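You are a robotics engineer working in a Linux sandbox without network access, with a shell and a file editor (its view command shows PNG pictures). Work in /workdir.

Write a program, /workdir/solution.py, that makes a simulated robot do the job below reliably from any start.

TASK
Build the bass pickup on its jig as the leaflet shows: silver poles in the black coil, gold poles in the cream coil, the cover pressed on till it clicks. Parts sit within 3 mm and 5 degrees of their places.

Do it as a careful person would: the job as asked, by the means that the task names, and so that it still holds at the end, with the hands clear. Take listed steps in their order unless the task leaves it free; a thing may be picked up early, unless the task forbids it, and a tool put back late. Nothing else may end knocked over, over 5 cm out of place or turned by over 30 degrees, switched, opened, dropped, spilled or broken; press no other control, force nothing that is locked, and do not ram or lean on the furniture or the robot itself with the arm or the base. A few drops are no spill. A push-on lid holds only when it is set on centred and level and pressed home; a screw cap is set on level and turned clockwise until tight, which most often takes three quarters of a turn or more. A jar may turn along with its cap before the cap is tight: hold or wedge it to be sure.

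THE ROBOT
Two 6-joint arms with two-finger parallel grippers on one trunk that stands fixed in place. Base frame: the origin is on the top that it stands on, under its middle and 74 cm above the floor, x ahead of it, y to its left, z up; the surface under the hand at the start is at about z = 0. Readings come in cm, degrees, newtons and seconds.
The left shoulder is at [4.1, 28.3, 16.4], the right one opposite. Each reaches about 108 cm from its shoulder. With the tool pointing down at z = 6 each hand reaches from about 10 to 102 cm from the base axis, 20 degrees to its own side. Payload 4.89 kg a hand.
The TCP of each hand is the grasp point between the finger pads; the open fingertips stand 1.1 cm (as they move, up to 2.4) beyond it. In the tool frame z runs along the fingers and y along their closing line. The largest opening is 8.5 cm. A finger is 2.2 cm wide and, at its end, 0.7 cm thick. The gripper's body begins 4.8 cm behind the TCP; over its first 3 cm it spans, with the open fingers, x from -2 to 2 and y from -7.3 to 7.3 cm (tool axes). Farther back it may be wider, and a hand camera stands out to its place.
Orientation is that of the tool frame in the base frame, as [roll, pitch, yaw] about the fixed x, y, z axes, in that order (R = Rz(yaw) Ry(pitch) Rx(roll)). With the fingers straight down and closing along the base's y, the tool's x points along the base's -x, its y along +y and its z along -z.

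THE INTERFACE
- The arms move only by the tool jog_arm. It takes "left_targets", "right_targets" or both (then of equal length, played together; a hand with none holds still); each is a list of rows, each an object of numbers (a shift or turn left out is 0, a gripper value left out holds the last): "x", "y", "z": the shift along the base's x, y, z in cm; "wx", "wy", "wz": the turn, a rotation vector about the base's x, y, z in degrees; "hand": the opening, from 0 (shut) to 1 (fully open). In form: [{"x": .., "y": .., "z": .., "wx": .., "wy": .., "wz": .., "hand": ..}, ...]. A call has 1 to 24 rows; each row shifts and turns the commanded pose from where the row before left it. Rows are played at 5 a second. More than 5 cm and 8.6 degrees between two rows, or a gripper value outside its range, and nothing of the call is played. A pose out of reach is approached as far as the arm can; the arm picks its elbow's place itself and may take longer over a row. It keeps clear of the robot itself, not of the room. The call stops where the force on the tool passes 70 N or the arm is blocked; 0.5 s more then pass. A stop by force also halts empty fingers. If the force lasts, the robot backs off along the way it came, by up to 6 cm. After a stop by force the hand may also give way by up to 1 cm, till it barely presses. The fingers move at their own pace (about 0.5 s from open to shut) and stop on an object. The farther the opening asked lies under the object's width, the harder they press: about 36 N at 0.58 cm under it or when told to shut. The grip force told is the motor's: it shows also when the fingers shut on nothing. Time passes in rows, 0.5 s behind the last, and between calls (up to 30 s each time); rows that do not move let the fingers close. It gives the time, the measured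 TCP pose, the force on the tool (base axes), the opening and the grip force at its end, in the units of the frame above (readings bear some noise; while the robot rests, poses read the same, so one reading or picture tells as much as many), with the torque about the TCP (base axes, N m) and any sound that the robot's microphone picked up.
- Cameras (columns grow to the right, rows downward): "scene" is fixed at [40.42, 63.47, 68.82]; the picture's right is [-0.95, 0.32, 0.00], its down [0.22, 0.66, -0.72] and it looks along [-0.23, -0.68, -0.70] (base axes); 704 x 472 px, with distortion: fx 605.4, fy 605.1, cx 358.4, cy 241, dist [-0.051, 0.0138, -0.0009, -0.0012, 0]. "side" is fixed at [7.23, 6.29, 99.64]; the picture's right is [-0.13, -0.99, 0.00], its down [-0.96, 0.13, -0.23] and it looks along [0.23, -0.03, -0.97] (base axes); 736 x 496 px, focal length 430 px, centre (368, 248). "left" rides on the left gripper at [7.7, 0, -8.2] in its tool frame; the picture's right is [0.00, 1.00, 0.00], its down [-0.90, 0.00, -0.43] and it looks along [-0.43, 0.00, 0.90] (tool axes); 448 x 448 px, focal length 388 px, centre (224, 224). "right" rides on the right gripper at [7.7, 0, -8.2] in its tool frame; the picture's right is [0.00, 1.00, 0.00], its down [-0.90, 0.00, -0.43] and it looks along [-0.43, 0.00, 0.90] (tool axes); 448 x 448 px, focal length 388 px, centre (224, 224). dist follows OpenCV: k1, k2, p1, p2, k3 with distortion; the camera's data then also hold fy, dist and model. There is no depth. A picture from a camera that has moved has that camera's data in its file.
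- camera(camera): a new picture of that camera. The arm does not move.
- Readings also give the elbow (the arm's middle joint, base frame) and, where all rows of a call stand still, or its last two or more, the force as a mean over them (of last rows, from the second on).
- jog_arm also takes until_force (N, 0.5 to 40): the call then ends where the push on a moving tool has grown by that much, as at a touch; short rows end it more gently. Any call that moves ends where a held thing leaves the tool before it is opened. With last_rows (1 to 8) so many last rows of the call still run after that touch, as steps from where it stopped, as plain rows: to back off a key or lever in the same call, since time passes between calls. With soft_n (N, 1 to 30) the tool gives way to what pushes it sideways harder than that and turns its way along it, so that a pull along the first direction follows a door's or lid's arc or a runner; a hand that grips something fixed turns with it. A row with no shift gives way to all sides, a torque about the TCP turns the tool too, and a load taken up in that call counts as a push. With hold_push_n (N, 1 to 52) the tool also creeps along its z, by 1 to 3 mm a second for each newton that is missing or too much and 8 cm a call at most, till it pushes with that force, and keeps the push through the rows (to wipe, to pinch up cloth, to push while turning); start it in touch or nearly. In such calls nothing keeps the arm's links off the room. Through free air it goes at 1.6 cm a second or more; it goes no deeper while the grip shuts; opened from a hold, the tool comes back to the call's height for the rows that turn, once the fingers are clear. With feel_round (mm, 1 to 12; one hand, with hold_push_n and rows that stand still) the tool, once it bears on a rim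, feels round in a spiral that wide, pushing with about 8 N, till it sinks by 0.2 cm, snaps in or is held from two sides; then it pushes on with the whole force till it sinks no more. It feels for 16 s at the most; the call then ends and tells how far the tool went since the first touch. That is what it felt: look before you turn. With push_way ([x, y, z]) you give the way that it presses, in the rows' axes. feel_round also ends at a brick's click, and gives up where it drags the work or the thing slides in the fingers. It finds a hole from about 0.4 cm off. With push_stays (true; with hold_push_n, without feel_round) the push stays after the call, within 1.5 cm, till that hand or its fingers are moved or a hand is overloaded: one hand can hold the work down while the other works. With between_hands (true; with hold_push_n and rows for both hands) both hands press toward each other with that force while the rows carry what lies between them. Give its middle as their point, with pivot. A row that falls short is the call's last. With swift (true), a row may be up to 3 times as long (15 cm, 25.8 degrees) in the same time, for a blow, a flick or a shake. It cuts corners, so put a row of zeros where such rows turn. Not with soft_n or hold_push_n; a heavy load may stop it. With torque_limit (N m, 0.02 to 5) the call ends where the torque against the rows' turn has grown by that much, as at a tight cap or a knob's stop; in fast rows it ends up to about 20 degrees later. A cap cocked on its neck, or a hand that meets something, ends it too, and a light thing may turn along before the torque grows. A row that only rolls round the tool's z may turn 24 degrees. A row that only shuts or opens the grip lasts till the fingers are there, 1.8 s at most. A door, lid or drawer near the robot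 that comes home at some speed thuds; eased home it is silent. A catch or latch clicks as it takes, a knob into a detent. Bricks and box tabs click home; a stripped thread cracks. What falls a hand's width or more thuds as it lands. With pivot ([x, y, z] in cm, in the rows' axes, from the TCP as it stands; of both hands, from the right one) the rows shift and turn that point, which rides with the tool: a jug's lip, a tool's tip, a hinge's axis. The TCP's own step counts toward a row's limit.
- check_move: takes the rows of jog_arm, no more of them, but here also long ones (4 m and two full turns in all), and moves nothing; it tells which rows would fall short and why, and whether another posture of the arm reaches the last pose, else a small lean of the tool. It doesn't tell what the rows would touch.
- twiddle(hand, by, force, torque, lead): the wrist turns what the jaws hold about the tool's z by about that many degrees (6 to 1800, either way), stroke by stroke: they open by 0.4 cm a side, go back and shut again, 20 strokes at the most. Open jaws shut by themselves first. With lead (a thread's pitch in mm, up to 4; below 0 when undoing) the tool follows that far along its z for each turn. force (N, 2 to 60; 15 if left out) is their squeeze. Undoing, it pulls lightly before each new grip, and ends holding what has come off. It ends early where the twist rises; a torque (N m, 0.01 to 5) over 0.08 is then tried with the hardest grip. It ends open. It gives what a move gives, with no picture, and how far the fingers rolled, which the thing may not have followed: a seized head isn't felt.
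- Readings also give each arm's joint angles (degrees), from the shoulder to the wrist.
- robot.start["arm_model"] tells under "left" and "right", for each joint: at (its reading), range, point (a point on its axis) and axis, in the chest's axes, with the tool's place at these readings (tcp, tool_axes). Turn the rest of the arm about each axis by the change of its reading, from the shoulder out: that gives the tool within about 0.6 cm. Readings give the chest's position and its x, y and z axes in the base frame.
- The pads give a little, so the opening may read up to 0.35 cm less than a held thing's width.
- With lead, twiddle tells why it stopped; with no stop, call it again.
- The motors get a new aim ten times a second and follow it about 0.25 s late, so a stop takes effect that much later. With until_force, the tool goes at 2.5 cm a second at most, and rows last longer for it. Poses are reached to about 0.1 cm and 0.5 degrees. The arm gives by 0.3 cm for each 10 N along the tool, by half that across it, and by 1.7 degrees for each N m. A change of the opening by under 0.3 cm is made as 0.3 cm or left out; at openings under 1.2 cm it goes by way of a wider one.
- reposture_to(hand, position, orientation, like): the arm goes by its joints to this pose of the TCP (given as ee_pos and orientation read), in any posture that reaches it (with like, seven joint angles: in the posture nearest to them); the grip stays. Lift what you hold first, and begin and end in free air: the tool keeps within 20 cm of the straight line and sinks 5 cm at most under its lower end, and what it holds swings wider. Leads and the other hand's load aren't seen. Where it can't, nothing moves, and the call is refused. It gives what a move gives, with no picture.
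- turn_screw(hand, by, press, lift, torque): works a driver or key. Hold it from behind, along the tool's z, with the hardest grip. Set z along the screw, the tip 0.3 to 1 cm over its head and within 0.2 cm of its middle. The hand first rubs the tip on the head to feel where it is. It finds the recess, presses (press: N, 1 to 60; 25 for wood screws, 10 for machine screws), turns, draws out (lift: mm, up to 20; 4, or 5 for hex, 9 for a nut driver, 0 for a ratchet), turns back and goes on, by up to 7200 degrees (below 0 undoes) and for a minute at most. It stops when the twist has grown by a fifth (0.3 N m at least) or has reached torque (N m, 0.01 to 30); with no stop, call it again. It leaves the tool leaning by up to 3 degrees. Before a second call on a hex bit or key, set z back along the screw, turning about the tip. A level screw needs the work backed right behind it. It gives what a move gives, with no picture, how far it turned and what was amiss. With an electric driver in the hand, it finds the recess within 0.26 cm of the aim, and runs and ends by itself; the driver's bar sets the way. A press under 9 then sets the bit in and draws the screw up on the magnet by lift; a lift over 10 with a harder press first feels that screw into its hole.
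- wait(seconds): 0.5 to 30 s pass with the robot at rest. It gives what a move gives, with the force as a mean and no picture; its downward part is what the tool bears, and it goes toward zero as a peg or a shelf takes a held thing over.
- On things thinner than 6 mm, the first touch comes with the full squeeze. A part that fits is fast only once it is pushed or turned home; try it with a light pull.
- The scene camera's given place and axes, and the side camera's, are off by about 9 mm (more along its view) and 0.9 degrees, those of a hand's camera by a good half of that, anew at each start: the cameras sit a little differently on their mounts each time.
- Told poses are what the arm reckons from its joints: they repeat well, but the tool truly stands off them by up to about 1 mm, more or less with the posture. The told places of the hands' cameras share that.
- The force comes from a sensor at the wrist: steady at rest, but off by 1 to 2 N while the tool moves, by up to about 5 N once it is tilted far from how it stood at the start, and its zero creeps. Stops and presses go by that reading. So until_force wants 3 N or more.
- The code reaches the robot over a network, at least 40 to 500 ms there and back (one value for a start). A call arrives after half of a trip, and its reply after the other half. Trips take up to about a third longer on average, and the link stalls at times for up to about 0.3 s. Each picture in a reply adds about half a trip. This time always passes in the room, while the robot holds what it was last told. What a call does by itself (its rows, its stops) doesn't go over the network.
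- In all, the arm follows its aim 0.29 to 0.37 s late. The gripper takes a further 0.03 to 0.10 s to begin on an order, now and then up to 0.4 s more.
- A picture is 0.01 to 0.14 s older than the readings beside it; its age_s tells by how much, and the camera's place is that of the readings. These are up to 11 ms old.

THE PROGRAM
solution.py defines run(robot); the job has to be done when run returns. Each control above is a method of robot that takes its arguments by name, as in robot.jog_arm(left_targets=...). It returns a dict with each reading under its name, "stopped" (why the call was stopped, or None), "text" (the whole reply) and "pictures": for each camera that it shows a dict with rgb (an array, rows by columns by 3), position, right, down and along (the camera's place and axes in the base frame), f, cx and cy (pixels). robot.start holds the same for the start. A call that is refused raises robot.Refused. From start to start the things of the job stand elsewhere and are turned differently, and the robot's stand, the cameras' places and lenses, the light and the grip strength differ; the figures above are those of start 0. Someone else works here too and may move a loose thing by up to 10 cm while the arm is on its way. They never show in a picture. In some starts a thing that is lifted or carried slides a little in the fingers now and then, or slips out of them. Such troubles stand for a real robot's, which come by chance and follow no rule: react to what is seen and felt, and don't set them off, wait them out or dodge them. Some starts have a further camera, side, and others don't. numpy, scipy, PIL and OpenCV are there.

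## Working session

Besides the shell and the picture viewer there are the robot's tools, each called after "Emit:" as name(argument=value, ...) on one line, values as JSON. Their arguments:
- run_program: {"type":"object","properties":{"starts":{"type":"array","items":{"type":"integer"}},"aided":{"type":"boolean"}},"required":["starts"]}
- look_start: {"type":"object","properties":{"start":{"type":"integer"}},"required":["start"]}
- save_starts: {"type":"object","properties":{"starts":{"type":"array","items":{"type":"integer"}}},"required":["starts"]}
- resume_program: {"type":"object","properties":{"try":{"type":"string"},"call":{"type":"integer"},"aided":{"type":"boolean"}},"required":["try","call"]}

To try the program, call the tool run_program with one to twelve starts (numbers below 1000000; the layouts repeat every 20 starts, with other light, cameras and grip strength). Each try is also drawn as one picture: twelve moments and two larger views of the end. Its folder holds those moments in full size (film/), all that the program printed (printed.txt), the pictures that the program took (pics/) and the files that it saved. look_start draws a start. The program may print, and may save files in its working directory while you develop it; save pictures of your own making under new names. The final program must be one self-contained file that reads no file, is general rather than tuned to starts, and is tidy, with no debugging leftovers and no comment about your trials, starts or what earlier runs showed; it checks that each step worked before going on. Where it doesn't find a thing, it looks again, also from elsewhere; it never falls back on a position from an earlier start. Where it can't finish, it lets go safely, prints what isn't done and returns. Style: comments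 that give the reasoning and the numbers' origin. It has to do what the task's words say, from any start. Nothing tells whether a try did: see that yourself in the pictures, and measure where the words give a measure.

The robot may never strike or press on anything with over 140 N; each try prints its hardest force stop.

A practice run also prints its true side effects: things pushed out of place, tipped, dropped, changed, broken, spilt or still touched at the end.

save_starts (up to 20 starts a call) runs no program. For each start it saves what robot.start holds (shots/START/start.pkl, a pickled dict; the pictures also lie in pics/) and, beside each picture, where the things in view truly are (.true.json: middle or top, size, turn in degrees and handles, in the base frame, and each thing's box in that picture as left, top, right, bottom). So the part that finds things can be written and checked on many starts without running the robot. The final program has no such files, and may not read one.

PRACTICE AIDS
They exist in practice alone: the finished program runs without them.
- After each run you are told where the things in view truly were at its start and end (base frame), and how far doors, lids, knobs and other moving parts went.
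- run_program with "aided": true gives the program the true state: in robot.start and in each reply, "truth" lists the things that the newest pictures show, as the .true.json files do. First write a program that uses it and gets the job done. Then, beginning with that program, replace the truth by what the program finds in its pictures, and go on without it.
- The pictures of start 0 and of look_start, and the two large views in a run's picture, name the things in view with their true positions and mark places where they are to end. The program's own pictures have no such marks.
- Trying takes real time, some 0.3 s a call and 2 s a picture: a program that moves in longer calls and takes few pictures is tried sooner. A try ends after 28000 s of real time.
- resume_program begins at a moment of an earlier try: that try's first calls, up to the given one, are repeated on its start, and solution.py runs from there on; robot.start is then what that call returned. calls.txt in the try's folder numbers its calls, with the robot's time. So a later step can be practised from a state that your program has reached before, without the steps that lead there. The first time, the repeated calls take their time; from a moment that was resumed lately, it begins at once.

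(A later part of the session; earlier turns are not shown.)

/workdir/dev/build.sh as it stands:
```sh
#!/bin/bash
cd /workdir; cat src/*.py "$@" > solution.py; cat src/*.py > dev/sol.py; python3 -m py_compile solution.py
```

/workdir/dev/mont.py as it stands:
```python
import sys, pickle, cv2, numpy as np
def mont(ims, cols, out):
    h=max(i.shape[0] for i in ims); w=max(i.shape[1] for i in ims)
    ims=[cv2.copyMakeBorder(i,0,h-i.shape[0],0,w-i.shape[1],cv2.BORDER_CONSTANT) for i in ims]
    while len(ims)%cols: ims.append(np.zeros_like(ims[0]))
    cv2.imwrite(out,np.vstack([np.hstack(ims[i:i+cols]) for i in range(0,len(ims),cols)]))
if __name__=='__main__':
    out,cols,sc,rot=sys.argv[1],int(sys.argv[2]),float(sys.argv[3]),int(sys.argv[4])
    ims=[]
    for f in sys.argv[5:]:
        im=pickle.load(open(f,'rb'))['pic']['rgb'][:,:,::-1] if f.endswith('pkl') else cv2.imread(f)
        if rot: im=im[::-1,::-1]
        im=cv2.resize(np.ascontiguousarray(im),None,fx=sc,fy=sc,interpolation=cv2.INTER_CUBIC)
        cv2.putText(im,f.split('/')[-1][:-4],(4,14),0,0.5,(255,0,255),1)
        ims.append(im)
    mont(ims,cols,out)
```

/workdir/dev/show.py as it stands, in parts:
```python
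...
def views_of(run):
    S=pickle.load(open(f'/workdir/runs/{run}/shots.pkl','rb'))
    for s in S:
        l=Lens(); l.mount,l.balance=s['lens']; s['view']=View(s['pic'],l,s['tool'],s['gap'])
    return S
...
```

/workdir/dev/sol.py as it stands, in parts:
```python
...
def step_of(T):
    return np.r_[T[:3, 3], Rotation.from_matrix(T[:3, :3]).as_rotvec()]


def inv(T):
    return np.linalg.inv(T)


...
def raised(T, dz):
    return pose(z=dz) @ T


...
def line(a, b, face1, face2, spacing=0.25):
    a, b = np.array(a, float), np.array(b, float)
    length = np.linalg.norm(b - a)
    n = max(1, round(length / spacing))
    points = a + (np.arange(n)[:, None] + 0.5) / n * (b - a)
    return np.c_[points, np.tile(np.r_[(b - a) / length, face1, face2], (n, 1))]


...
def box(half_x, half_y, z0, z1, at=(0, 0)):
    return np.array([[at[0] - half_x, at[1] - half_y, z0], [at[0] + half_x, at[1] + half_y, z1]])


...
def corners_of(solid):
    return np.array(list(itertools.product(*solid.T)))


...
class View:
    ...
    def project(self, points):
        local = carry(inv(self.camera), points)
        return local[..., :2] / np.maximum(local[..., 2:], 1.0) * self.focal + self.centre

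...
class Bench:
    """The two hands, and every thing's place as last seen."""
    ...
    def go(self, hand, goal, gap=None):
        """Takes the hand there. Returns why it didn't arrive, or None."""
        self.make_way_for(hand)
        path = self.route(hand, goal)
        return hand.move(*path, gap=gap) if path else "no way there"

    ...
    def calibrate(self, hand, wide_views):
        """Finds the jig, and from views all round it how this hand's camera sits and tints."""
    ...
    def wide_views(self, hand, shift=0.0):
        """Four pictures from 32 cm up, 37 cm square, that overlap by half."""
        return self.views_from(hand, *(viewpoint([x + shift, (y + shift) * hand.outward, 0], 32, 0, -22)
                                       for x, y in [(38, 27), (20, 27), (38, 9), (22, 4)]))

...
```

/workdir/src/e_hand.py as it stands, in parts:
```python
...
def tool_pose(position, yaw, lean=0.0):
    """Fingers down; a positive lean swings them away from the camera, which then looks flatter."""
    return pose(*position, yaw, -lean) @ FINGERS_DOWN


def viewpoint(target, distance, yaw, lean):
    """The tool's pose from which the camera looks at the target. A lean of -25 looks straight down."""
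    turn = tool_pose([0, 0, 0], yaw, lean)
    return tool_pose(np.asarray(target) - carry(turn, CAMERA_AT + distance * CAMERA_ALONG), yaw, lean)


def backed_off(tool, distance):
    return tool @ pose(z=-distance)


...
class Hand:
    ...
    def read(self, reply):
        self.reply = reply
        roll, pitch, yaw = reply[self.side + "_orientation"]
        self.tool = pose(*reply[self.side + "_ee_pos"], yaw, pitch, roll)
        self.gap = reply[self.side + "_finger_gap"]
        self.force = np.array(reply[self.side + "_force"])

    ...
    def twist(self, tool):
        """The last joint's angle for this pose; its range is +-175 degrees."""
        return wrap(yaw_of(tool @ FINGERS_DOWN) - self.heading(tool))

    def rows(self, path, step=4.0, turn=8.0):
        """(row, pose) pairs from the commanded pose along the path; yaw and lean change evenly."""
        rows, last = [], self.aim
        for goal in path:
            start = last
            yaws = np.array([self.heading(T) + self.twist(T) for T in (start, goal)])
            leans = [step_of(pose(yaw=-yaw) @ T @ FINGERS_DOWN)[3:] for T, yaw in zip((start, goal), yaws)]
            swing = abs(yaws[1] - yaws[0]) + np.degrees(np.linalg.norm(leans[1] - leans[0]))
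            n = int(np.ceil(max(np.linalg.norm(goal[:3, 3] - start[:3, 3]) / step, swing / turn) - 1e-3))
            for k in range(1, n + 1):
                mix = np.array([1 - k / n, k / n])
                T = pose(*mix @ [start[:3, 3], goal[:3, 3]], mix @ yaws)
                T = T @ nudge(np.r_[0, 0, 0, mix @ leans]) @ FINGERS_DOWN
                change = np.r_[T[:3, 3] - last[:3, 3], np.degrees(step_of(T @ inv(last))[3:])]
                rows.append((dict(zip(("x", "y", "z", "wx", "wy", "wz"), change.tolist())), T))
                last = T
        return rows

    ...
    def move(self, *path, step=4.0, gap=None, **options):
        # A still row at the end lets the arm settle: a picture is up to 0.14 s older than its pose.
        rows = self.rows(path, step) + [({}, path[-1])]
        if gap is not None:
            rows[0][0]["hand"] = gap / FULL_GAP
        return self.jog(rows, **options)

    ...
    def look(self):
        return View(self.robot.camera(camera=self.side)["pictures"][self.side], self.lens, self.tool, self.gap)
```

Emit:
run_program(starts=[5])

```text
start 5: the program crashed; ended at 162 s after 148 calls; force stops 0; side effects: none; picture: runs/008_start5/film.png
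truly, at the start (base frame, cm): base plate middle [35.2, 20.0, 0.8], turned -92.0 degrees; bar magnet middle [28.6, 19.7, 1.3], turned -119.0 degrees; black coil middle [8.3, 20.3, 0.7], turned 2.0 degrees; silver pole piece middle [29.7, -23.5, 1.1], turned 126.0 degrees; silver pole piece middle [30.2, -3.0, 1.1], turned -150.0 degrees; silver pole piece middle [12.0, 1.1, 1.1], turned -118.0 degrees; silver pole piece middle [41.5, 1.8, 1.1], turned 140.0 degrees; cream coil middle [36.2, 3.0, 0.7], turned -68.0 degrees; gold pole piece middle [36.4, 11.5, 1.1], turned 99.0 degrees; gold pole piece middle [38.9, -5.3, 1.1], turned -12.0 degrees; gold pole piece middle [32.8, -5.9, 1.1], turned 156.0 degrees; gold pole piece middle [8.0, -5.1, 1.1], turned 147.0 degrees; bass cover middle [38.3, -23.2, 1.1], turned 127.0 degrees; leaflet middle [56.2, -2.9, 13.3], turned -91.0 degrees; magnet rest middle [28.6, 19.7, 0.5], turned -119.0 degrees
truly, at the end (base frame, cm): base plate middle [24.8, 3.0, 3.2], turned -90.0 degrees; bar magnet middle [24.9, 3.0, 2.9], turned 89.0 degrees; black coil middle [8.3, 20.3, 0.7], turned 2.0 degrees; silver pole piece middle [29.7, -23.5, 1.1], turned 126.0 degrees; silver pole piece middle [30.2, -3.0, 1.1], turned -150.0 degrees; silver pole piece middle [12.0, 1.1, 1.1], turned -118.0 degrees; silver pole piece middle [41.5, 1.8, 1.1], turned 140.0 degrees; cream coil middle [36.2, 3.0, 0.7], turned -68.0 degrees; gold pole piece middle [36.4, 11.5, 1.1], turned 99.0 degrees; gold pole piece middle [38.9, -5.3, 1.1], turned -12.0 degrees; gold pole piece middle [32.8, -5.9, 1.1], turned 156.0 degrees; gold pole piece middle [8.0, -5.1, 1.1], turned 147.0 degrees; bass cover middle [38.3, -23.2, 1.1], turned 127.0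 degrees; plate rest middle [21.8, 19.5, 0.7], turned -90.0 degrees; magnet rest middle [28.6, 19.7, 0.5], turned -119.0 degrees; pole rack middle [23.3, -14.5, 0.7], turned -90.0 degrees
pictures 28 cpu 16
Traceback (most recent call last):
  File "solution.py", line 1090, in run
    _run(robot)
    ~~~~^^^^^^^
  File "solution.py", line 1052, in run
    picked = pick(bench, step)
  File "solution.py", line 950, in pick
    raise Unfinished(f"the {thing.name} can't be reached")
<run_path>.Unfinished: the black coil can't be reached
```

```bash
cd /workdir; grep -v CHECK runs/008_start5/moves.txt | cut -c1-170; grep CHECK runs/008_start5/moves.txt | awk 'NR%6==1'
```

```text
#-1 t2.7 r 9 {} at [ 34.01 -37.95  27.01] yaw 0 tw 20/-20 off [0.01 0.05 0.01] [-0.   0.1  0.1] gap 8.52 F [-0.2  0.2  0.2] None []
#-1 t5.6 l 10 {} at [40.13 26.99 21.48] yaw 0 tw 2/2 off [-0.01 -0.01  0.02] [-0.1 -0.2  0.2] gap 8.52 F [ 0.1 -0.3  0.5] None []
#0 t8.0 l 6 {} at [22.11 27.02 21.48] yaw 0 tw 4/3 off [-0.03  0.02  0.02] [-0.1 -0.1  0.2] gap 8.52 F [0.3 0.  0.4] None []
#1 t10.7 l 8 {} at [40.12  9.02 21.42] yaw 0 tw 25/22 off [-0.02  0.02 -0.04] [-0.   0.1  0.2] gap 8.52 F [-0.4 -0.2  0.4] None []
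#2 t13.0 l 6 {} at [24.09  4.05 21.49] yaw 0 tw 41/36 off [-0.05  0.05  0.03] [0.  0.  0.2] gap 8.52 F [ 0.8 -0.5  0.2] None []
#3 t19.4 l 20 {} at [24.96 -0.14 10.94] yaw 90 tw 142/145 off [ 0.1   0.03 -0.01] [ 0.2 -0.1  0.1] gap 8.52 F [ 0.3 -0.6  0.8] None []
#4 t23.9 l 17 {} at [26.74  2.95 11.38] yaw -0 tw 41/38 off [0.1  0.01 0.07] [ 0.   0.1 -0.2] gap 8.52 F [-0.5 -0.6 -0.1] None []
#5 t28.5 l 17 {} at [24.94  6.15 11.01] yaw -90 tw -52/-54 off [0.08 0.1  0.06] [-0.1 -0.2 -0. ] gap 8.52 F [ 0.1 -1.2  0.5] None []
#6 t31.0 l 7 {} at [24.92 -0.35 10.88] yaw -90 tw -37/-31 off [0.06 0.08 0.03] [-0.1  0.1  0. ] gap 8.52 F [-0.3 -0.7  0.3] None []
#7 t35.3 l 16 {} at [25.68  3.12 11.48] yaw -175 tw -130/-130 off [0.14 0.12 0.03] [-0.   0.1 -0. ] gap 8.52 F [ 0.4 -0.9  0.5] None []
#8 t38.6 l 9 {} at [10.34 15.9  21.1 ] yaw -170 tw -118/-115 off [ 0.17  0.16 -0.05] [ 0.   0.  -0.1] gap 8.52 F [ 0.6 -1.1  0.4] None []
#9 t45.5 l 25 {} at [34.04 38.1  27.01] yaw -0 tw -21/-20 off [0.04 0.1  0.01] [ 0.1  0.2 -0.1] gap 8.52 F [-0.6 -0.9 -0.4] None []
#9 t47.9 r 7 {} at [ 40.11 -26.95  21.45] yaw 0 tw -2/2 off [-0.03  0.05 -0.01] [0.2 0.2 0.1] gap 8.52 F [ 0.2  0.5 -0.9] None []
#10 t50.2 r 6 {} at [ 22.1  -26.96  21.43] yaw 0 tw -4/3 off [-0.04  0.04 -0.03] [0.2 0.1 0.1] gap 8.52 F [ 0.7  0.5 -1.5] None []
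#11 t52.9 r 8 {} at [40.11 -8.96 21.39] yaw 0 tw -25/21 off [-0.03  0.04 -0.07] [0.1 0.1 0.2] gap 8.52 F [-0.2  0.1 -1. ] None []
#12 t55.2 r 6 {} at [24.08 -4.01 21.45] yaw 0 tw -41/36 off [-0.06 -0.01 -0.01] [0.1 0.  0.2] gap 8.52 F [ 1.2  0.4 -1. ] None []
#13 t61.7 r 20 {} at [24.6   6.44 10.94] yaw -90 tw -146/149 off [-0.05  0.11 -0.01] [ 0.2 -0.  -0. ] gap 8.52 F [0.6 0.  0. ] None []
#14 t66.3 r 17 {} at [26.38  3.27 11.33] yaw -0 tw -47/44 off [-0.05  0.05  0.02] [ 0.1  0.2 -0.1] gap 8.52 F [-0.3  0.9 -0.4] None []
#15 t70.8 r 17 {} at [24.57  0.11 11.01] yaw 90 tw 44/-46 off [-0.08 -0.    0.06] [-0.1  0.2 -0. ] gap 8.52 F [-0.2  1.  -0.1] None []
#16 t73.3 r 7 {} at [24.6   6.65 10.89] yaw 90 tw 32/-28 off [-0.05  0.06  0.04] [-0.1 -0.1 -0.2] gap 8.52 F [ 0.3 -0.6 -0.5] None []
#17 t77.6 r 16 {} at [25.27  3.18 11.44] yaw 175 tw 124/-124 off [-0.06  0.02 -0.01] [0.2 0.1 0.1] gap 8.52 F [ 0.   0.8 -0.4] None []
#18 t81.3 r 11 {} at [ 10.06 -15.75  21.14] yaw 170 tw 117/-115 off [-0.11 -0.01 -0.01] [-0.  -0.1  0.2] gap 8.52 F [0.6 1.2 0. ] None []
#19 t97.6 r 25 {} at [ 33.84 -37.98  27.04] yaw 0 tw 20/-20 off [-0.16  0.02  0.04] [-0.1 -0.   0. ] gap 8.52 F [ 0.1  0.3 -0.5] None []
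#19 t102.0 l 18 {} at [35.23 20.22  8.61] yaw -92 tw -77/-76 off [0.03 0.15 0.07] [-0.1  0.   0. ] gap 5.71 F [ 0.2 -0.6  0. ] None []
#20 t103.4 l 2 {} at [35.28 20.3   5.02] yaw -92 tw -77/-77 off [0.02 0.17 0.03] [0.1 0.  0.1] gap 5.71 F [-0.1 -0.5 -0.3] None []
#20 t106.2 l 10 {'until_force': 5} at [35.29 20.27  2.47] yaw -92 tw -77/-77 off [ 0.02  0.16 -0.02] [0.1 0.  0.1] gap 5.71 F [-0.4 -0.5  0.4] None []
#20 t108.2 l 1 {} at [35.28 20.27  2.48] yaw -92 tw -77/-77 off [ 0.01  0.16 -0.01] [0.1 0.1 0.1] gap 4.49 F [ 0.4 -0.1  0.4] None []
#20 t110.2 l 6 {} at [35.26 20.35  8.56] yaw -92 tw -77/-77 off [0.01 0.2  0.07] [0.1 0.1 0.1] gap 4.49 F [-0.6 -0.4 -1.6] None []
#20 t112.9 l 9 {} at [24.87  3.31  6.21] yaw -90 tw -44/-44 off [0.04 0.19 0.02] [-0.1 -0.1 -0.2] gap 4.49 F [-0.1  0.  -0.6] None []
#21 t114.3 l 2 {} at [24.88  3.31  5.98] yaw -90 tw -44/-44 off [0.03 0.11 0.02] [-0.2 -0.2  0.1] gap 4.49 F [ 0.4 -1.1 -0.1] None []
#21 t116.8 l 11 {'until_force': 5} at [24.89  3.3   5.03] yaw -90 tw -44/-44 off [0.04 0.1  0.52] [-0.2 -0.2  0. ] gap 4.49 F [-0.5 -1.8 -1.8] stopped in row 9 (left hand
#21 t118.0 l 2 {} at [24.88  3.28  6.19] yaw -90 tw -44/-44 off [ 0.03  0.08 -0.02] [0.4 0.3 0. ] gap 4.49 F [ 0.5 -0.9 -1.4] None []
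#22 t119.5 l 2 {} at [24.87  3.28  5.95] yaw -90 tw -44/-44 off [ 0.01  0.02 -0.03] [0.4 0.1 0.2] gap 4.49 F [ 0.4 -0.9 -1.5] None []
#22 t122.3 l 11 {'until_force': 5} at [24.89  3.26  4.87] yaw -90 tw -44/-44 off [ 0.03 -0.    0.34] [0.  0.1 0.2] gap 4.49 F [-0.7  0.   0.5] stopped in row 11 (left han
#22 t123.5 l 1 {} at [24.89  3.26  4.87] yaw -90 tw -44/-44 off [0. 0. 0.] [-0.  0. -0.] gap 5.03 F [-0.5 -0.6  0.2] None []
#22 t125.1 l 4 {} at [24.93  3.28  9.38] yaw -90 tw -44/-44 off [0.02 0.04 0.01] [-0.  0. -0.] gap 5.03 F [ 0.  -0.3 -0.8] None []
#22 t126.5 l 1 {} at [24.93  3.28  9.38] yaw -90 tw -44/-44 off [0.02 0.04 0.01] [-0.  0. -0.] gap 8.52 F [-0.1 -0.6 -1. ] None []
#23 t131.9 l 21 {} at [28.75 19.76  9.69] yaw 61 tw 80/81 off [0.07 0.   0.05] [ 0.1 -0.2 -0. ] gap 2.4 F [ 0.2 -0.5 -0.7] None []
#24 t133.3 l 2 {} at [28.68 19.74  6.14] yaw 61 tw 80/81 off [0.03 0.03 0.02] [ 0.1 -0.2  0.2] gap 2.4 F [ 0.3 -0.7  0.7] None []
#24 t136.1 l 10 {'until_force': 5} at [28.74 19.73  3.63] yaw 61 tw 80/81 off [0.09 0.02 0.01] [ 0.1 -0.2  0.2] gap 2.4 F [-0.7 -0.7 -0.4] None []
#24 t137.3 l 1 {} at [28.74 19.73  3.63] yaw 60 tw 80/80 off [0.09 0.02 0.01] [ 0.1 -0.2 -0.3] gap 1.21 F [-0.8 -0.5 -0.2] None []
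#24 t139.3 l 6 {} at [28.65 19.75  9.61] yaw 60 tw 80/80 off [-0.    0.04 -0.01] [ 0.1 -0.2 -0.3] gap 1.21 F [-0.1 -0.6 -0.9] None []
#24 t144.7 l 22 {} at [24.91  2.99  5.81] yaw -90 tw -44/-44 off [0.08 0.01 0.  ] [-0.1  0.2 -0. ] gap 1.21 F [-0.8 -0.5  0.6] None []
#25 t146.1 l 2 {} at [25.01  2.99  5.62] yaw -90 tw -44/-44 off [0.12 0.02 0.03] [-0.2  0.1  0.2] gap 1.21 F [ 0.3 -1.1  0. ] None []
#25 t147.6 l 6 {'until_force': 5} at [24.95  2.96  5.42] yaw -90 tw -44/-44 off [ 0.06 -0.01  0.57] [-0.2  0.2  0.3] gap 1.21 F [-1.6 -0.3 -0.3] stopped in row 4 (left ha
#25 t148.8 l 2 {} at [24.86  3.    5.86] yaw -90 tw -44/-44 off [-0.03  0.03  0.02] [ 0.3  0.1 -0.2] gap 1.21 F [-0.4 -0.1 -0.4] None []
#26 t150.2 l 2 {} at [24.92  2.98  5.63] yaw -90 tw -45/-44 off [ 0.02 -0.    0.03] [ 0.1  0.1 -0.2] gap 1.21 F [ 0.1 -0.5 -0.3] None []
#26 t152.1 l 6 {'until_force': 5} at [24.92  2.97  5.22] yaw -90 tw -45/-44 off [ 0.02 -0.01  0.36] [ 0.   0.1 -0.2] gap 1.21 F [-0.1 -0.2  0.5] stopped in row 6 (left ha
#26 t153.3 l 1 {} at [24.92  2.97  5.22] yaw -90 tw -44/-44 off [0. 0. 0.] [ 0.1 -0.   0. ] gap 1.8 F [ 0.  -0.4 -0.1] None []
#26 t154.9 l 4 {} at [24.91  2.96  9.72] yaw -90 tw -45/-44 off [-0.02 -0.01  0.  ] [-0.  0. -0.] gap 1.8 F [ 0.  -0.3  0. ] None []
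#26 t156.5 l 1 {} at [24.91  2.96  9.71] yaw -90 tw -44/-44 off [-0.02 -0.01 -0.01] [ 0.1 -0.   0. ] gap 8.48 F [-0.2 -0.2 -0.2] None []
CHECK left 5 [ 8.4 20.4  2.6] yaw 2 tilt 0 tw 47 left hand would fall short: row 5 (row 5: the arm would meet the robot's body; short by 3.5 cm and 0.0 degrees; no clear posture reaches the last pose from here; it does with the tool turned by [10.0, 11.0, 0.0] degrees about the base axes)
CHECK left 5 [ 7.4 20.3  2.6] yaw 2 tilt 0 tw 49 left hand would fall short: row 5 (row 5: the arm would meet the robot's body; short by 3.5 cm and 0.0 degrees; no clear posture reaches the last pose from here; it does with the tool turned by [10.0, 11.0, 0.0] degrees about the base axes)
CHECK right 8 [ 8.4 20.4  2.6] yaw 2 tilt 0 tw -74 right hand would fall short: row 3, 4, 5, 6, 7, 8 (row 3: the arm would meet the other arm; short by 4.2 cm and 0.0 degrees; no clear posture reaches the last pose from here; it does with the tool turned by [1.0, -30.0, 0.0] degrees about the base axes)
CHECK left 5 [ 6.4 20.3  2.6] yaw 2 tilt 0 tw 52 left hand would fall short: row 5 (row 5: the arm would meet the robot's body; short by 3.5 cm and 0.0 degrees; no clear posture reaches the last pose from here; it does with the tool turned by [10.0, 11.0, 0.0] degrees about the base axes)
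CHECK right 8 [ 9.4 20.4  2.6] yaw 2 tilt 0 tw -73 right hand would fall short: row 3, 4, 5, 6, 7, 8 (row 3: the arm would meet the other arm; short by 5.1 cm and 0.0 degrees; no clear posture reaches the last pose from here; it does with the tool turned by [1.0, -30.0, 0.0] degrees about the base axes)
CHECK right 8 [ 9.4 20.4  2.6] yaw -178 tilt 0 tw 107 right hand would fall short: row 3, 4, 5, 6, 7, 8 (row 3: the arm would meet the other arm; short by 1.5 cm and 4.0 degrees; no clear posture reaches the last pose from here; it does with the tool turned by [1.0, -30.0, 0.0] degrees about the base axes)
CHECK right 8 [ 6.4 20.3  2.6] yaw -178 tilt 0 tw 104 right hand would fall short: row 3, 4, 5, 6, 7, 8 (row 3: the arm would meet the other arm; short by 1.5 cm and 4.0 degrees; no clear posture reaches the last pose from here; it does with the tool turned by [1.0, -30.0, 0.0] degrees about the base axes)
```

```bash
cd /workdir; python3 - <<'E'
s=open('src/e_hand.py').read()
s=s.replace('''                change = np.r_[T[:3, 3] - last[:3, 3], np.degrees(step_of(T @ inv(last))[3:])]
                rows.append((dict(zip(("x", "y", "z", "wx", "wy", "wz"), change.tolist())), T))
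                last = T
''','''                # The robot takes rows to two decimals; following suit keeps the errors from adding up.
                change = np.r_[T[:3, 3] - last[:3, 3], np.degrees(step_of(T @ inv(last))[3:])].round(2)
                T[:3, 3] = last[:3, 3] + change[:3]
                T[:3, :3] = Rotation.from_rotvec(change[3:], degrees=True).as_matrix() @ last[:3, :3]
                rows.append((dict(zip(("x", "y", "z", "wx", "wy", "wz"), change.tolist())), T))
                last = T
''')
s=s.replace('''        rows = self.rows(path, step) + [({}, path[-1])]
''','''        rows = self.rows(path, step)
        rows.append(({}, rows[-1][1] if rows else self.aim))
''')
open('src/e_hand.py','w').write(s)
E
cat > dev/exp6.py <<'E'

def run(robot):
    import re
    b = Bench(robot)
    L, R = b.hands
    out = open('reach.txt', 'w')
    def park(h, heading, r=42, z=34):
        a = np.radians(heading) - np.arcsin(13.5 / r)
        return tool_pose([6 + r * np.cos(a), h.outward * (42 + r * np.sin(a)), z], heading * h.outward)
    def chk(h, x, y, z, yaw, lean=0):
        T = backed_off(tool_pose([x, y, z], yaw, lean), 2.3)
        if abs(h.twist(T)) > 170: return 't'
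        mid = backed_off(T, 6); mid[:2, 3] = 25, np.clip(y, -15, 15)
        rows = [r for r, _ in h.rows([mid, backed_off(T, 6), T], 15, 45)]
        t = robot.check_move(**{h.side + '_targets': rows})['text']
        if 'every row is in reach' in t: return 'O'
        return 'b' if "robot's body" in t else 'a' if 'other arm' in t else 'r'
    left = [('coil', 8.7, 14.9, .15, 49), ('coil', 8.3, 20.3, .15, 2), ('coil', 2, 16.8, .15, 53), ('plate', 9.9, 14.6, .3, 35), ('plate', 10.2, 7.2, .3, -91),
            ('plate', 16, 30.1, 1.4, 142), ('plate', 20.4, 25.6, .3, -88), ('coil', 22.6, 31.6, .15, 12), ('coil', 26.8, 34.2, .15, 12), ('pole', 6.8, 7.6, 1.45, 0), ('pole', 17.8, 23.7, 1.45, 0)]
    right = [('cover', 7.5, -21.3, 1, 154), ('cover', 13.4, -19.8, 1, 103), ('cover', .5, -11.2, 1, 3), ('pole', 16, -33.3, 1.45, 0), ('pole', 16, -28, 1.45, 0), ('pole', 15.5, -21.6, 1.45, 0),
             ('pole', 3.6, -16.5, 1.45, 0), ('pole', -4.6, -12.2, 1.45, 0), ('pole', 7.9, -1.1, 1.45, 0), ('pole', 7.3, -7, 1.45, 0), ('pole', 9.6, -2.2, 1.45, 0)]
    def table(h, items, leans):
        for n, x, y, z, yaw in items:
            yaws = range(0, 360, 45) if n == 'pole' else (yaw, yaw + 180)
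            print('  ', n, x, y, yaw, ' '.join('%d:' % l + ''.join(chk(h, x, y, z, w, l) for w in yaws) for l in leans), file=out, flush=True)
    for h in b.hands:
        h.move(raised(h.aim, 34 - h.aim[2, 3]), park(h, 20))
    for own, other, items in (L, R, left), (R, L, right):
        own.move(tool_pose([30, 10 * own.outward, 20], 0))
        print('own', own.side, file=out); table(own, items, (0, 15, -15))
        own.move(park(own, 20))
        other.move(tool_pose([30, 0, 20], 0))
        for heading in 20, 55, 90, 120:
            s = own.move(park(own, heading - 17), park(own, heading))
            print('other', other.side, 'heading', heading, s, own.reply[own.side + '_joint angles'], own.tool[:3, 3].round(2), own.aim[:3, 3].round(2), file=out)
            own.look()
            if heading > 20: table(other, items[:9], (0,))
        own.move(park(own, 90), park(own, 55), park(own, 20))
        other.move(park(other, 20))
    # the mast from close by
    L.move(tool_pose([30, 10, 20], -170))
    b.calibrate(L, b.wide_views(L))
    for tgt, yaw, lean in [((6, 0, 9), -180, 20), ((6, 0, 9), -135, 20), ((6, 0, 9), -180, -5), ((6, 0, 9), -110, 30)]:
        print(b.go(L, viewpoint(tgt, 28, yaw, lean)), file=out); L.look()
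E
cat dev/exp6.py > /tmp/x.py; python3 - <<'E'
d=open('/workdir/dev/debug.py').read()
open('/tmp/x2.py','w').write(open('/workdir/dev/exp6.py').read()+d)
E
bash dev/build.sh /tmp/x2.py
```

```text
(no output)
```

Emit:
run_program(starts=[5])

```text
start 5: the program ran to its end; ended at 186 s after 580 calls; force stops 0; side effects: none; picture: runs/009_start5/film.png
truly, at the start (base frame, cm): base plate middle [35.2, 20.0, 0.8], turned -92.0 degrees; bar magnet middle [28.6, 19.7, 1.3], turned -119.0 degrees; black coil middle [8.3, 20.3, 0.7], turned 2.0 degrees; silver pole piece middle [29.7, -23.5, 1.1], turned 126.0 degrees; silver pole piece middle [30.2, -3.0, 1.1], turned -150.0 degrees; silver pole piece middle [12.0, 1.1, 1.1], turned -118.0 degrees; silver pole piece middle [41.5, 1.8, 1.1], turned 140.0 degrees; cream coil middle [36.2, 3.0, 0.7], turned -68.0 degrees; gold pole piece middle [36.4, 11.5, 1.1], turned 99.0 degrees; gold pole piece middle [38.9, -5.3, 1.1], turned -12.0 degrees; gold pole piece middle [32.8, -5.9, 1.1], turned 156.0 degrees; gold pole piece middle [8.0, -5.1, 1.1], turned 147.0 degrees; bass cover middle [38.3, -23.2, 1.1], turned 127.0 degrees; leaflet middle [56.2, -2.9, 13.3], turned -91.0 degrees; magnet rest middle [28.6, 19.7, 0.5], turned -119.0 degrees
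truly, at the end (base frame, cm): base plate middle [35.2, 20.0, 0.8], turned -92.0 degrees; bar magnet middle [28.6, 19.7, 1.3], turned -119.0 degrees; black coil middle [8.3, 20.3, 0.7], turned 2.0 degrees; silver pole piece middle [29.7, -23.5, 1.1], turned 126.0 degrees; silver pole piece middle [30.2, -3.0, 1.1], turned -150.0 degrees; silver pole piece middle [12.0, 1.1, 1.1], turned -118.0 degrees; silver pole piece middle [41.5, 1.8, 1.1], turned 140.0 degrees; cream coil middle [36.2, 3.0, 0.7], turned -68.0 degrees; gold pole piece middle [36.4, 11.5, 1.1], turned 99.0 degrees; gold pole piece middle [38.9, -5.3, 1.1], turned -12.0 degrees; gold pole piece middle [32.8, -5.9, 1.1], turned 156.0 degrees; gold pole piece middle [8.0, -5.1, 1.1], turned 147.0 degrees; bass cover middle [38.3, -23.2, 1.1], turned 127.0 degrees; plate rest middle [21.8, 19.5, 0.7], turned -90.0 degrees; magnet rest middle [28.6, 19.7, 0.5], turned -119.0 degrees; pole rack middle [23.3, -14.5, 0.7], turned -90.0 degrees
pictures 21 cpu 4
```

```bash
cd /workdir; cat runs/009_start5/reach.txt; tail -18 runs/009_start5/moves.txt | cut -c1-130; python3 dev/show.py 009_start5 view/a.png 4 1 0 1 2 3 4 5 6 7 17 18 19 20
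```

```text
own left
   coil 8.7 14.9 49 0:OO 15:Ob -15:bO
   coil 8.3 20.3 2 0:bb 15:bb -15:bb
   coil 2 16.8 53 0:OO 15:Ob -15:bO
   plate 9.9 14.6 35 0:OO 15:OO -15:OO
   plate 10.2 7.2 -91 0:OO 15:OO -15:OO
   plate 16 30.1 142 0:bb 15:Ob -15:bb
   plate 20.4 25.6 -88 0:bb 15:bO -15:Ob
   coil 22.6 31.6 12 0:bt 15:bt -15:bt
   coil 26.8 34.2 12 0:bt 15:bt -15:Ot
   pole 6.8 7.6 0 0:ObObOOOb 15:ObObOOOb -15:OOObObOb
   pole 17.8 23.7 0 0:bbbbbbbb 15:bbOOObbb -15:ObbbbbOO
other right heading 20 None [-19.9, -12.9, 0.0, 102.4, 89.7, 90.0, 0.2] [48.   42.91 34.01] [47.99 42.92 34.  ]
other right heading 55 None [-54.9, -12.7, 0.0, 102.1, 89.3, 90.0, 0.2] [39.85 66.88 34.  ] [39.87 66.84 34.  ]
   coil 8.7 14.9 49 0:OO
   coil 8.3 20.3 2 0:aa
   coil 2 16.8 53 0:OO
   plate 9.9 14.6 35 0:OO
   plate 10.2 7.2 -91 0:OO
   plate 16 30.1 142 0:aa
   plate 20.4 25.6 -88 0:aa
   coil 22.6 31.6 12 0:aa
   coil 26.8 34.2 12 0:aa
other right heading 90 None [-89.8, -12.8, 0.0, 102.2, 89.4, 90.0, 0.2] [19.49 81.74 34.02] [19.5  81.77 34.  ]
   coil 8.7 14.9 49 0:OO
   coil 8.3 20.3 2 0:OO
   coil 2 16.8 53 0:OO
   plate 9.9 14.6 35 0:OO
   plate 10.2 7.2 -91 0:OO
   plate 16 30.1 142 0:aa
   plate 20.4 25.6 -88 0:aO
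   coil 22.6 31.6 12 0:aa
   coil 26.8 34.2 12 0:aa
other right heading 120 None [-119.9, -12.8, 0.0, 102.2, 89.4, 90.0, 0.1] [-2.2  83.19 34.04] [-2.19 83.19 34.  ]
   coil 8.7 14.9 49 0:OO
   coil 8.3 20.3 2 0:OO
   coil 2 16.8 53 0:OO
   plate 9.9 14.6 35 0:OO
   plate 10.2 7.2 -91 0:OO
   plate 16 30.1 142 0:Oa
   plate 20.4 25.6 -88 0:OO
   coil 22.6 31.6 12 0:OO
   coil 26.8 34.2 12 0:OO
own right
   cover 7.5 -21.3 154 0:bb 15:bb -15:bb
   cover 13.4 -19.8 103 0:bb 15:bO -15:Ob
   cover 0.5 -11.2 3 0:OO 15:OO -15:OO
   pole 16 -33.3 0 0:bbbtbbbb 15:bbbtbbbb -15:bbbbbbbb
   pole 16 -28 0 0:bbbbtbbb 15:bbbbtObb -15:bObbtbbb
   pole 15.5 -21.6 0 0:bbbbbbbb 15:bbbbOOOO -15:OOOObbbb
   pole 3.6 -16.5 0 0:OOOOOOOO 15:ObbbOOOO -15:OOOOObbb
   pole -4.6 -12.2 0 0:OOOOOOtO 15:OObOOOtb -15:OObOOOtO
   pole 7.9 -1.1 0 0:bbbbObbb 15:bbbOObbb -15:ObbbbbbO
   pole 7.3 -7 0 0:ObOOObOb 15:ObOOObOb -15:ObObObOO
   pole 9.6 -2.2 0 0:bbbOObbO 15:bbbOOrbO -15:OObObbbO
other left heading 20 None [-19.8, -12.9, 0.0, 102.4, 89.6, 90.1, 0.4] [ 47.94 -42.89  34.02] [ 47.99 -42.92  34.  ]
other left heading 55 None [-55.0, -12.8, 0.0, 102.3, 89.3, 89.7, 0.1] [ 39.81 -66.82  34.02] [ 39.87 -66.84  34.  ]
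   cover 7.5 -21.3 154 0:aO
   cover 13.4 -19.8 103 0:ta
   cover 0.5 -11.2 3 0:bb
   pole 16 -33.3 0 0:aaaaaaaa
   pole 16 -28 0 0:aaaaaaaa
   pole 15.5 -21.6 0 0:aaaaaaaa
   pole 3.6 -16.5 0 0:OOaOOOOO
   pole -4.6 -12.2 0 0:bbtbbbbb
   pole 7.9 -1.1 0 0:bbbbObbb
other left heading 90 None [-89.8, -12.7, 0.0, 102.2, 89.4, 90.0, 0.4] [ 19.49 -81.77  33.98] [ 19.5  -81.77  34.  ]
   cover 7.5 -21.3 154 0:OO
   cover 13.4 -19.8 103 0:tO
   cover 0.5 -11.2 3 0:bb
   pole 16 -33.3 0 0:aaaaaaaa
   pole 16 -28 0 0:aaaaaaaa
   pole 15.5 -21.6 0 0:OOOOOOOO
   pole 3.6 -16.5 0 0:OOOOOOOO
   pole -4.6 -12.2 0 0:bbtbbbbb
   pole 7.9 -1.1 0 0:bbbbObbb
other left heading 120 None [-119.9, -12.7, 0.0, 102.2, 89.3, 90.1, 0.2] [ -2.23 -83.17  34.01] [ -2.19 -83.19  34.  ]
   cover 7.5 -21.3 154 0:OO
   cover 13.4 -19.8 103 0:tO
   cover 0.5 -11.2 3 0:bb
   pole 16 -33.3 0 0:aaaaaaaa
   pole 16 -28 0 0:OaObOOOb
   pole 15.5 -21.6 0 0:OOOOOOOO
   pole 3.6 -16.5 0 0:OOOOOOOO
   pole -4.6 -12.2 0 0:bbtbbbbb
   pole 7.9 -1.1 0 0:bbbbObbb
None
None
None
None
#6 t109.1 r 8 {} at [ -2.23 -83.17  34.01] yaw -120 tw 0/0 off [-0.04  0.02  0.01] [0.1 0.  0. ] gap 8.52 F [ 0.8 -0.2 -0.3] None 
#7 t120.3 r 21 {} at [ 47.93 -42.86  34.01] yaw -20 tw -0/0 off [-0.06  0.06  0.01] [ 0.2  0.1 -0.2] gap 8.52 F [-0.5 -0.1 -0.1] N
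#7 t123.9 l 14 {} at [47.97 42.92 33.98] yaw 20 tw -0/0 off [-0.02 -0.   -0.02] [ 0.2 -0.2 -0.2] gap 8.52 F [ 0. -1.  0.] None []
#7 t130.5 l 25 {} at [30.    9.98 19.98] yaw -170 tw -137/-136 off [ 0.   -0.02 -0.02] [ 0.2  0.  -0.1] gap 8.52 F [ 0.1  0.  -0.4
#7 t132.8 r 7 {} at [ 33.99 -38.02  27.  ] yaw -0 tw 20/-20 off [-0.01 -0.02  0.  ] [ 0.3  0.1 -0.2] gap 8.52 F [-0.1 -0.2  0.7] N
#7 t140.0 l 27 {} at [40.11 27.01 21.46] yaw 0 tw 2/2 off [-0.03  0.01 -0.  ] [ 0.1 -0.1  0.1] gap 8.52 F [-0.3 -0.9 -0.8] None []
#8 t142.5 l 7 {} at [22.16 27.02 21.45] yaw 0 tw 4/3 off [ 0.02  0.02 -0.01] [ 0.1 -0.2  0.1] gap 8.52 F [ 0.3 -0.9 -0.8] None []
#9 t145.4 l 9 {} at [40.18  8.98 21.45] yaw -0 tw 25/22 off [ 0.04 -0.02 -0.01] [-0.1  0.1 -0.1] gap 8.52 F [-0.1 -0.1 -0.6] None 
#10 t148.0 l 7 {} at [24.13  4.02 21.44] yaw -0 tw 41/36 off [-0.01  0.02 -0.02] [-0.   0.1 -0.1] gap 8.52 F [ 0.  -0.1 -0.3] None
#11 t154.5 l 20 {} at [24.87 -0.15 10.93] yaw 90 tw 142/145 off [ 0.01  0.03 -0.02] [ 0.  -0.   0.1] gap 8.52 F [ 0.3 -0.6 -0.3] N
#12 t159.2 l 18 {} at [26.63  2.86 11.36] yaw 0 tw 41/38 off [-0.01 -0.06  0.05] [0. 0. 0.] gap 8.52 F [ 0.4 -1.  -0.9] None []
#13 t163.7 l 17 {} at [24.9   6.05 10.95] yaw -90 tw -51/-54 off [ 0.04  0.02 -0.  ] [-0.1  0.1  0.1] gap 8.52 F [ 0.3 -0.6  0.4] 
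#14 t166.2 l 7 {} at [24.85 -0.45 10.82] yaw -90 tw -37/-31 off [-0.01 -0.   -0.03] [-0.   0.2 -0. ] gap 8.52 F [ 0.  -0.7 -0.4] N
#15 t170.8 l 17 {} at [25.53  2.95 11.46] yaw -175 tw -130/-130 off [-0.01 -0.03  0.01] [ 0.  0. -0.] gap 8.52 F [-0.3 -1.7  0.3] 
#16 t174.4 l 10 {} at [15.91  0.04 23.61] yaw -180 tw -127/-132 off [-0.02  0.04  0.03] [ 0.3 -0.1  0.1] gap 8.52 F [ 0.3 -0.2 -0.
#17 t177.3 l 9 {} at [13.03  6.99 23.59] yaw -135 tw -87/-94 off [ 0.01 -0.03  0.01] [-0.1  0.1 -0. ] gap 8.52 F [ 0.4 -0.9 -0.4] 
#18 t180.9 l 12 {} at [ 8.86  0.   26.44] yaw 180 tw -111/-110 off [ 0.03 -0.    0.03] [ 0.1 -0.2  0. ] gap 8.52 F [ 0.5 -0.5 -0.5
#19 t185.4 l 17 {} at [10.25 11.53 21.7 ] yaw -110 tw -69/-83 off [ 0.04 -0.04  0.06] [-0.   0.2 -0.3] gap 8.52 F [ 0.1 -0.1  0.1]
```

View /workdir/view/a.png

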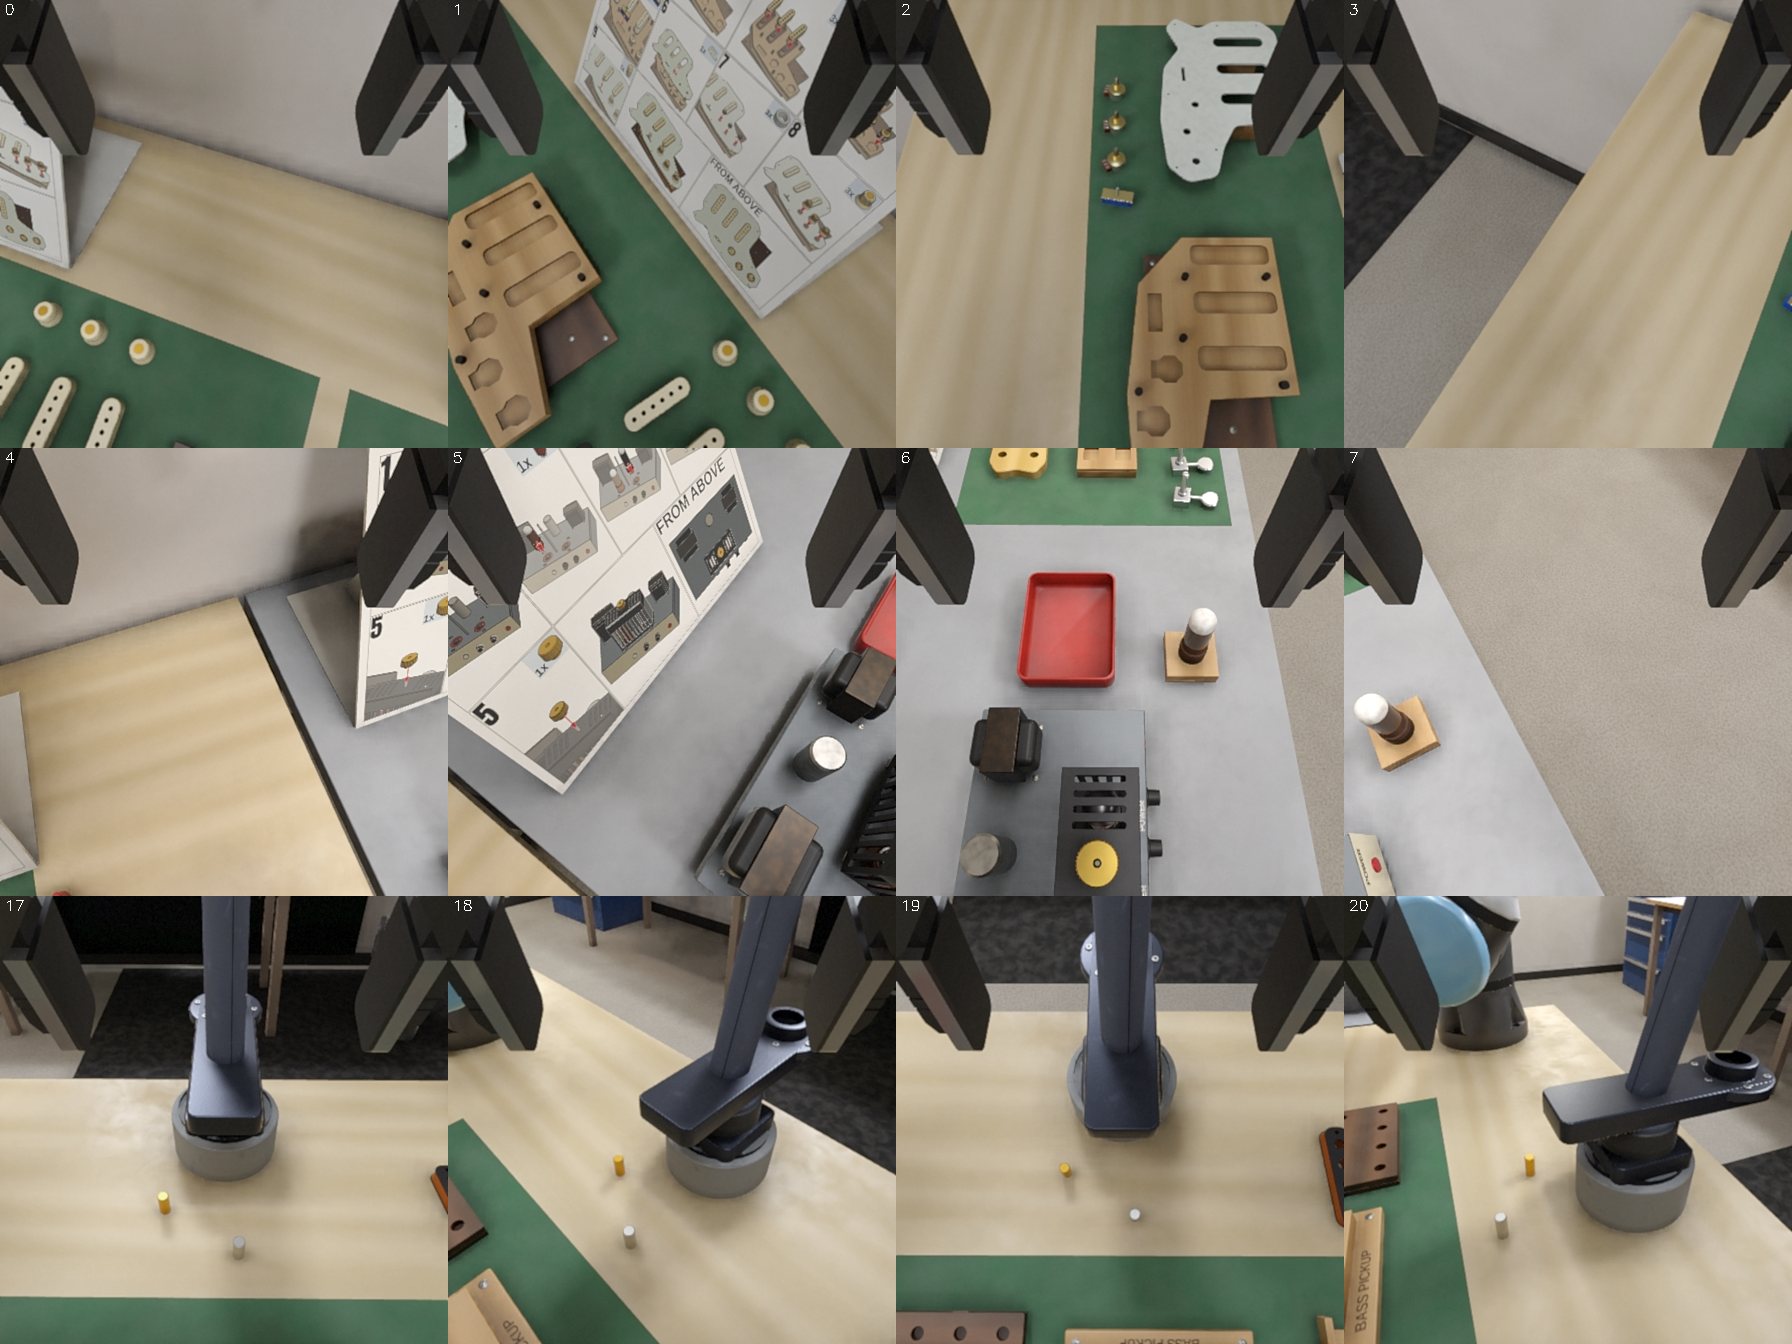

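```bash
cd /workdir/dev; cat > t3.py <<'E'
from show import *
S=views_of('009_start5')
MASTB=[box(4.7,4.7,0,4.3),box(9.3,2.6,8.4,10.3,(-1.8,0))]
ims=[]
for i in (17,18,19,20):
    v=S[i]['view']; im=cv2.resize(np.ascontiguousarray(S[i]['pic']['rgb'][:,:,::-1]),None,fx=2,fy=2)
    for b in MASTB:
        px=v.project(corners_of(b))*2+.5
        for a in range(8):
            for j in range(a):
                if bin(a^j).count('1')==1: cv2.line(im,tuple(px[a].astype(int).tolist()),tuple(px[j].astype(int).tolist()),(255,0,255),1)
    ims.append(im[::-1,::-1][:700])
mont(ims,2,'../view/a.png')
E
python3 t3.py
```

```text
(no output)
```

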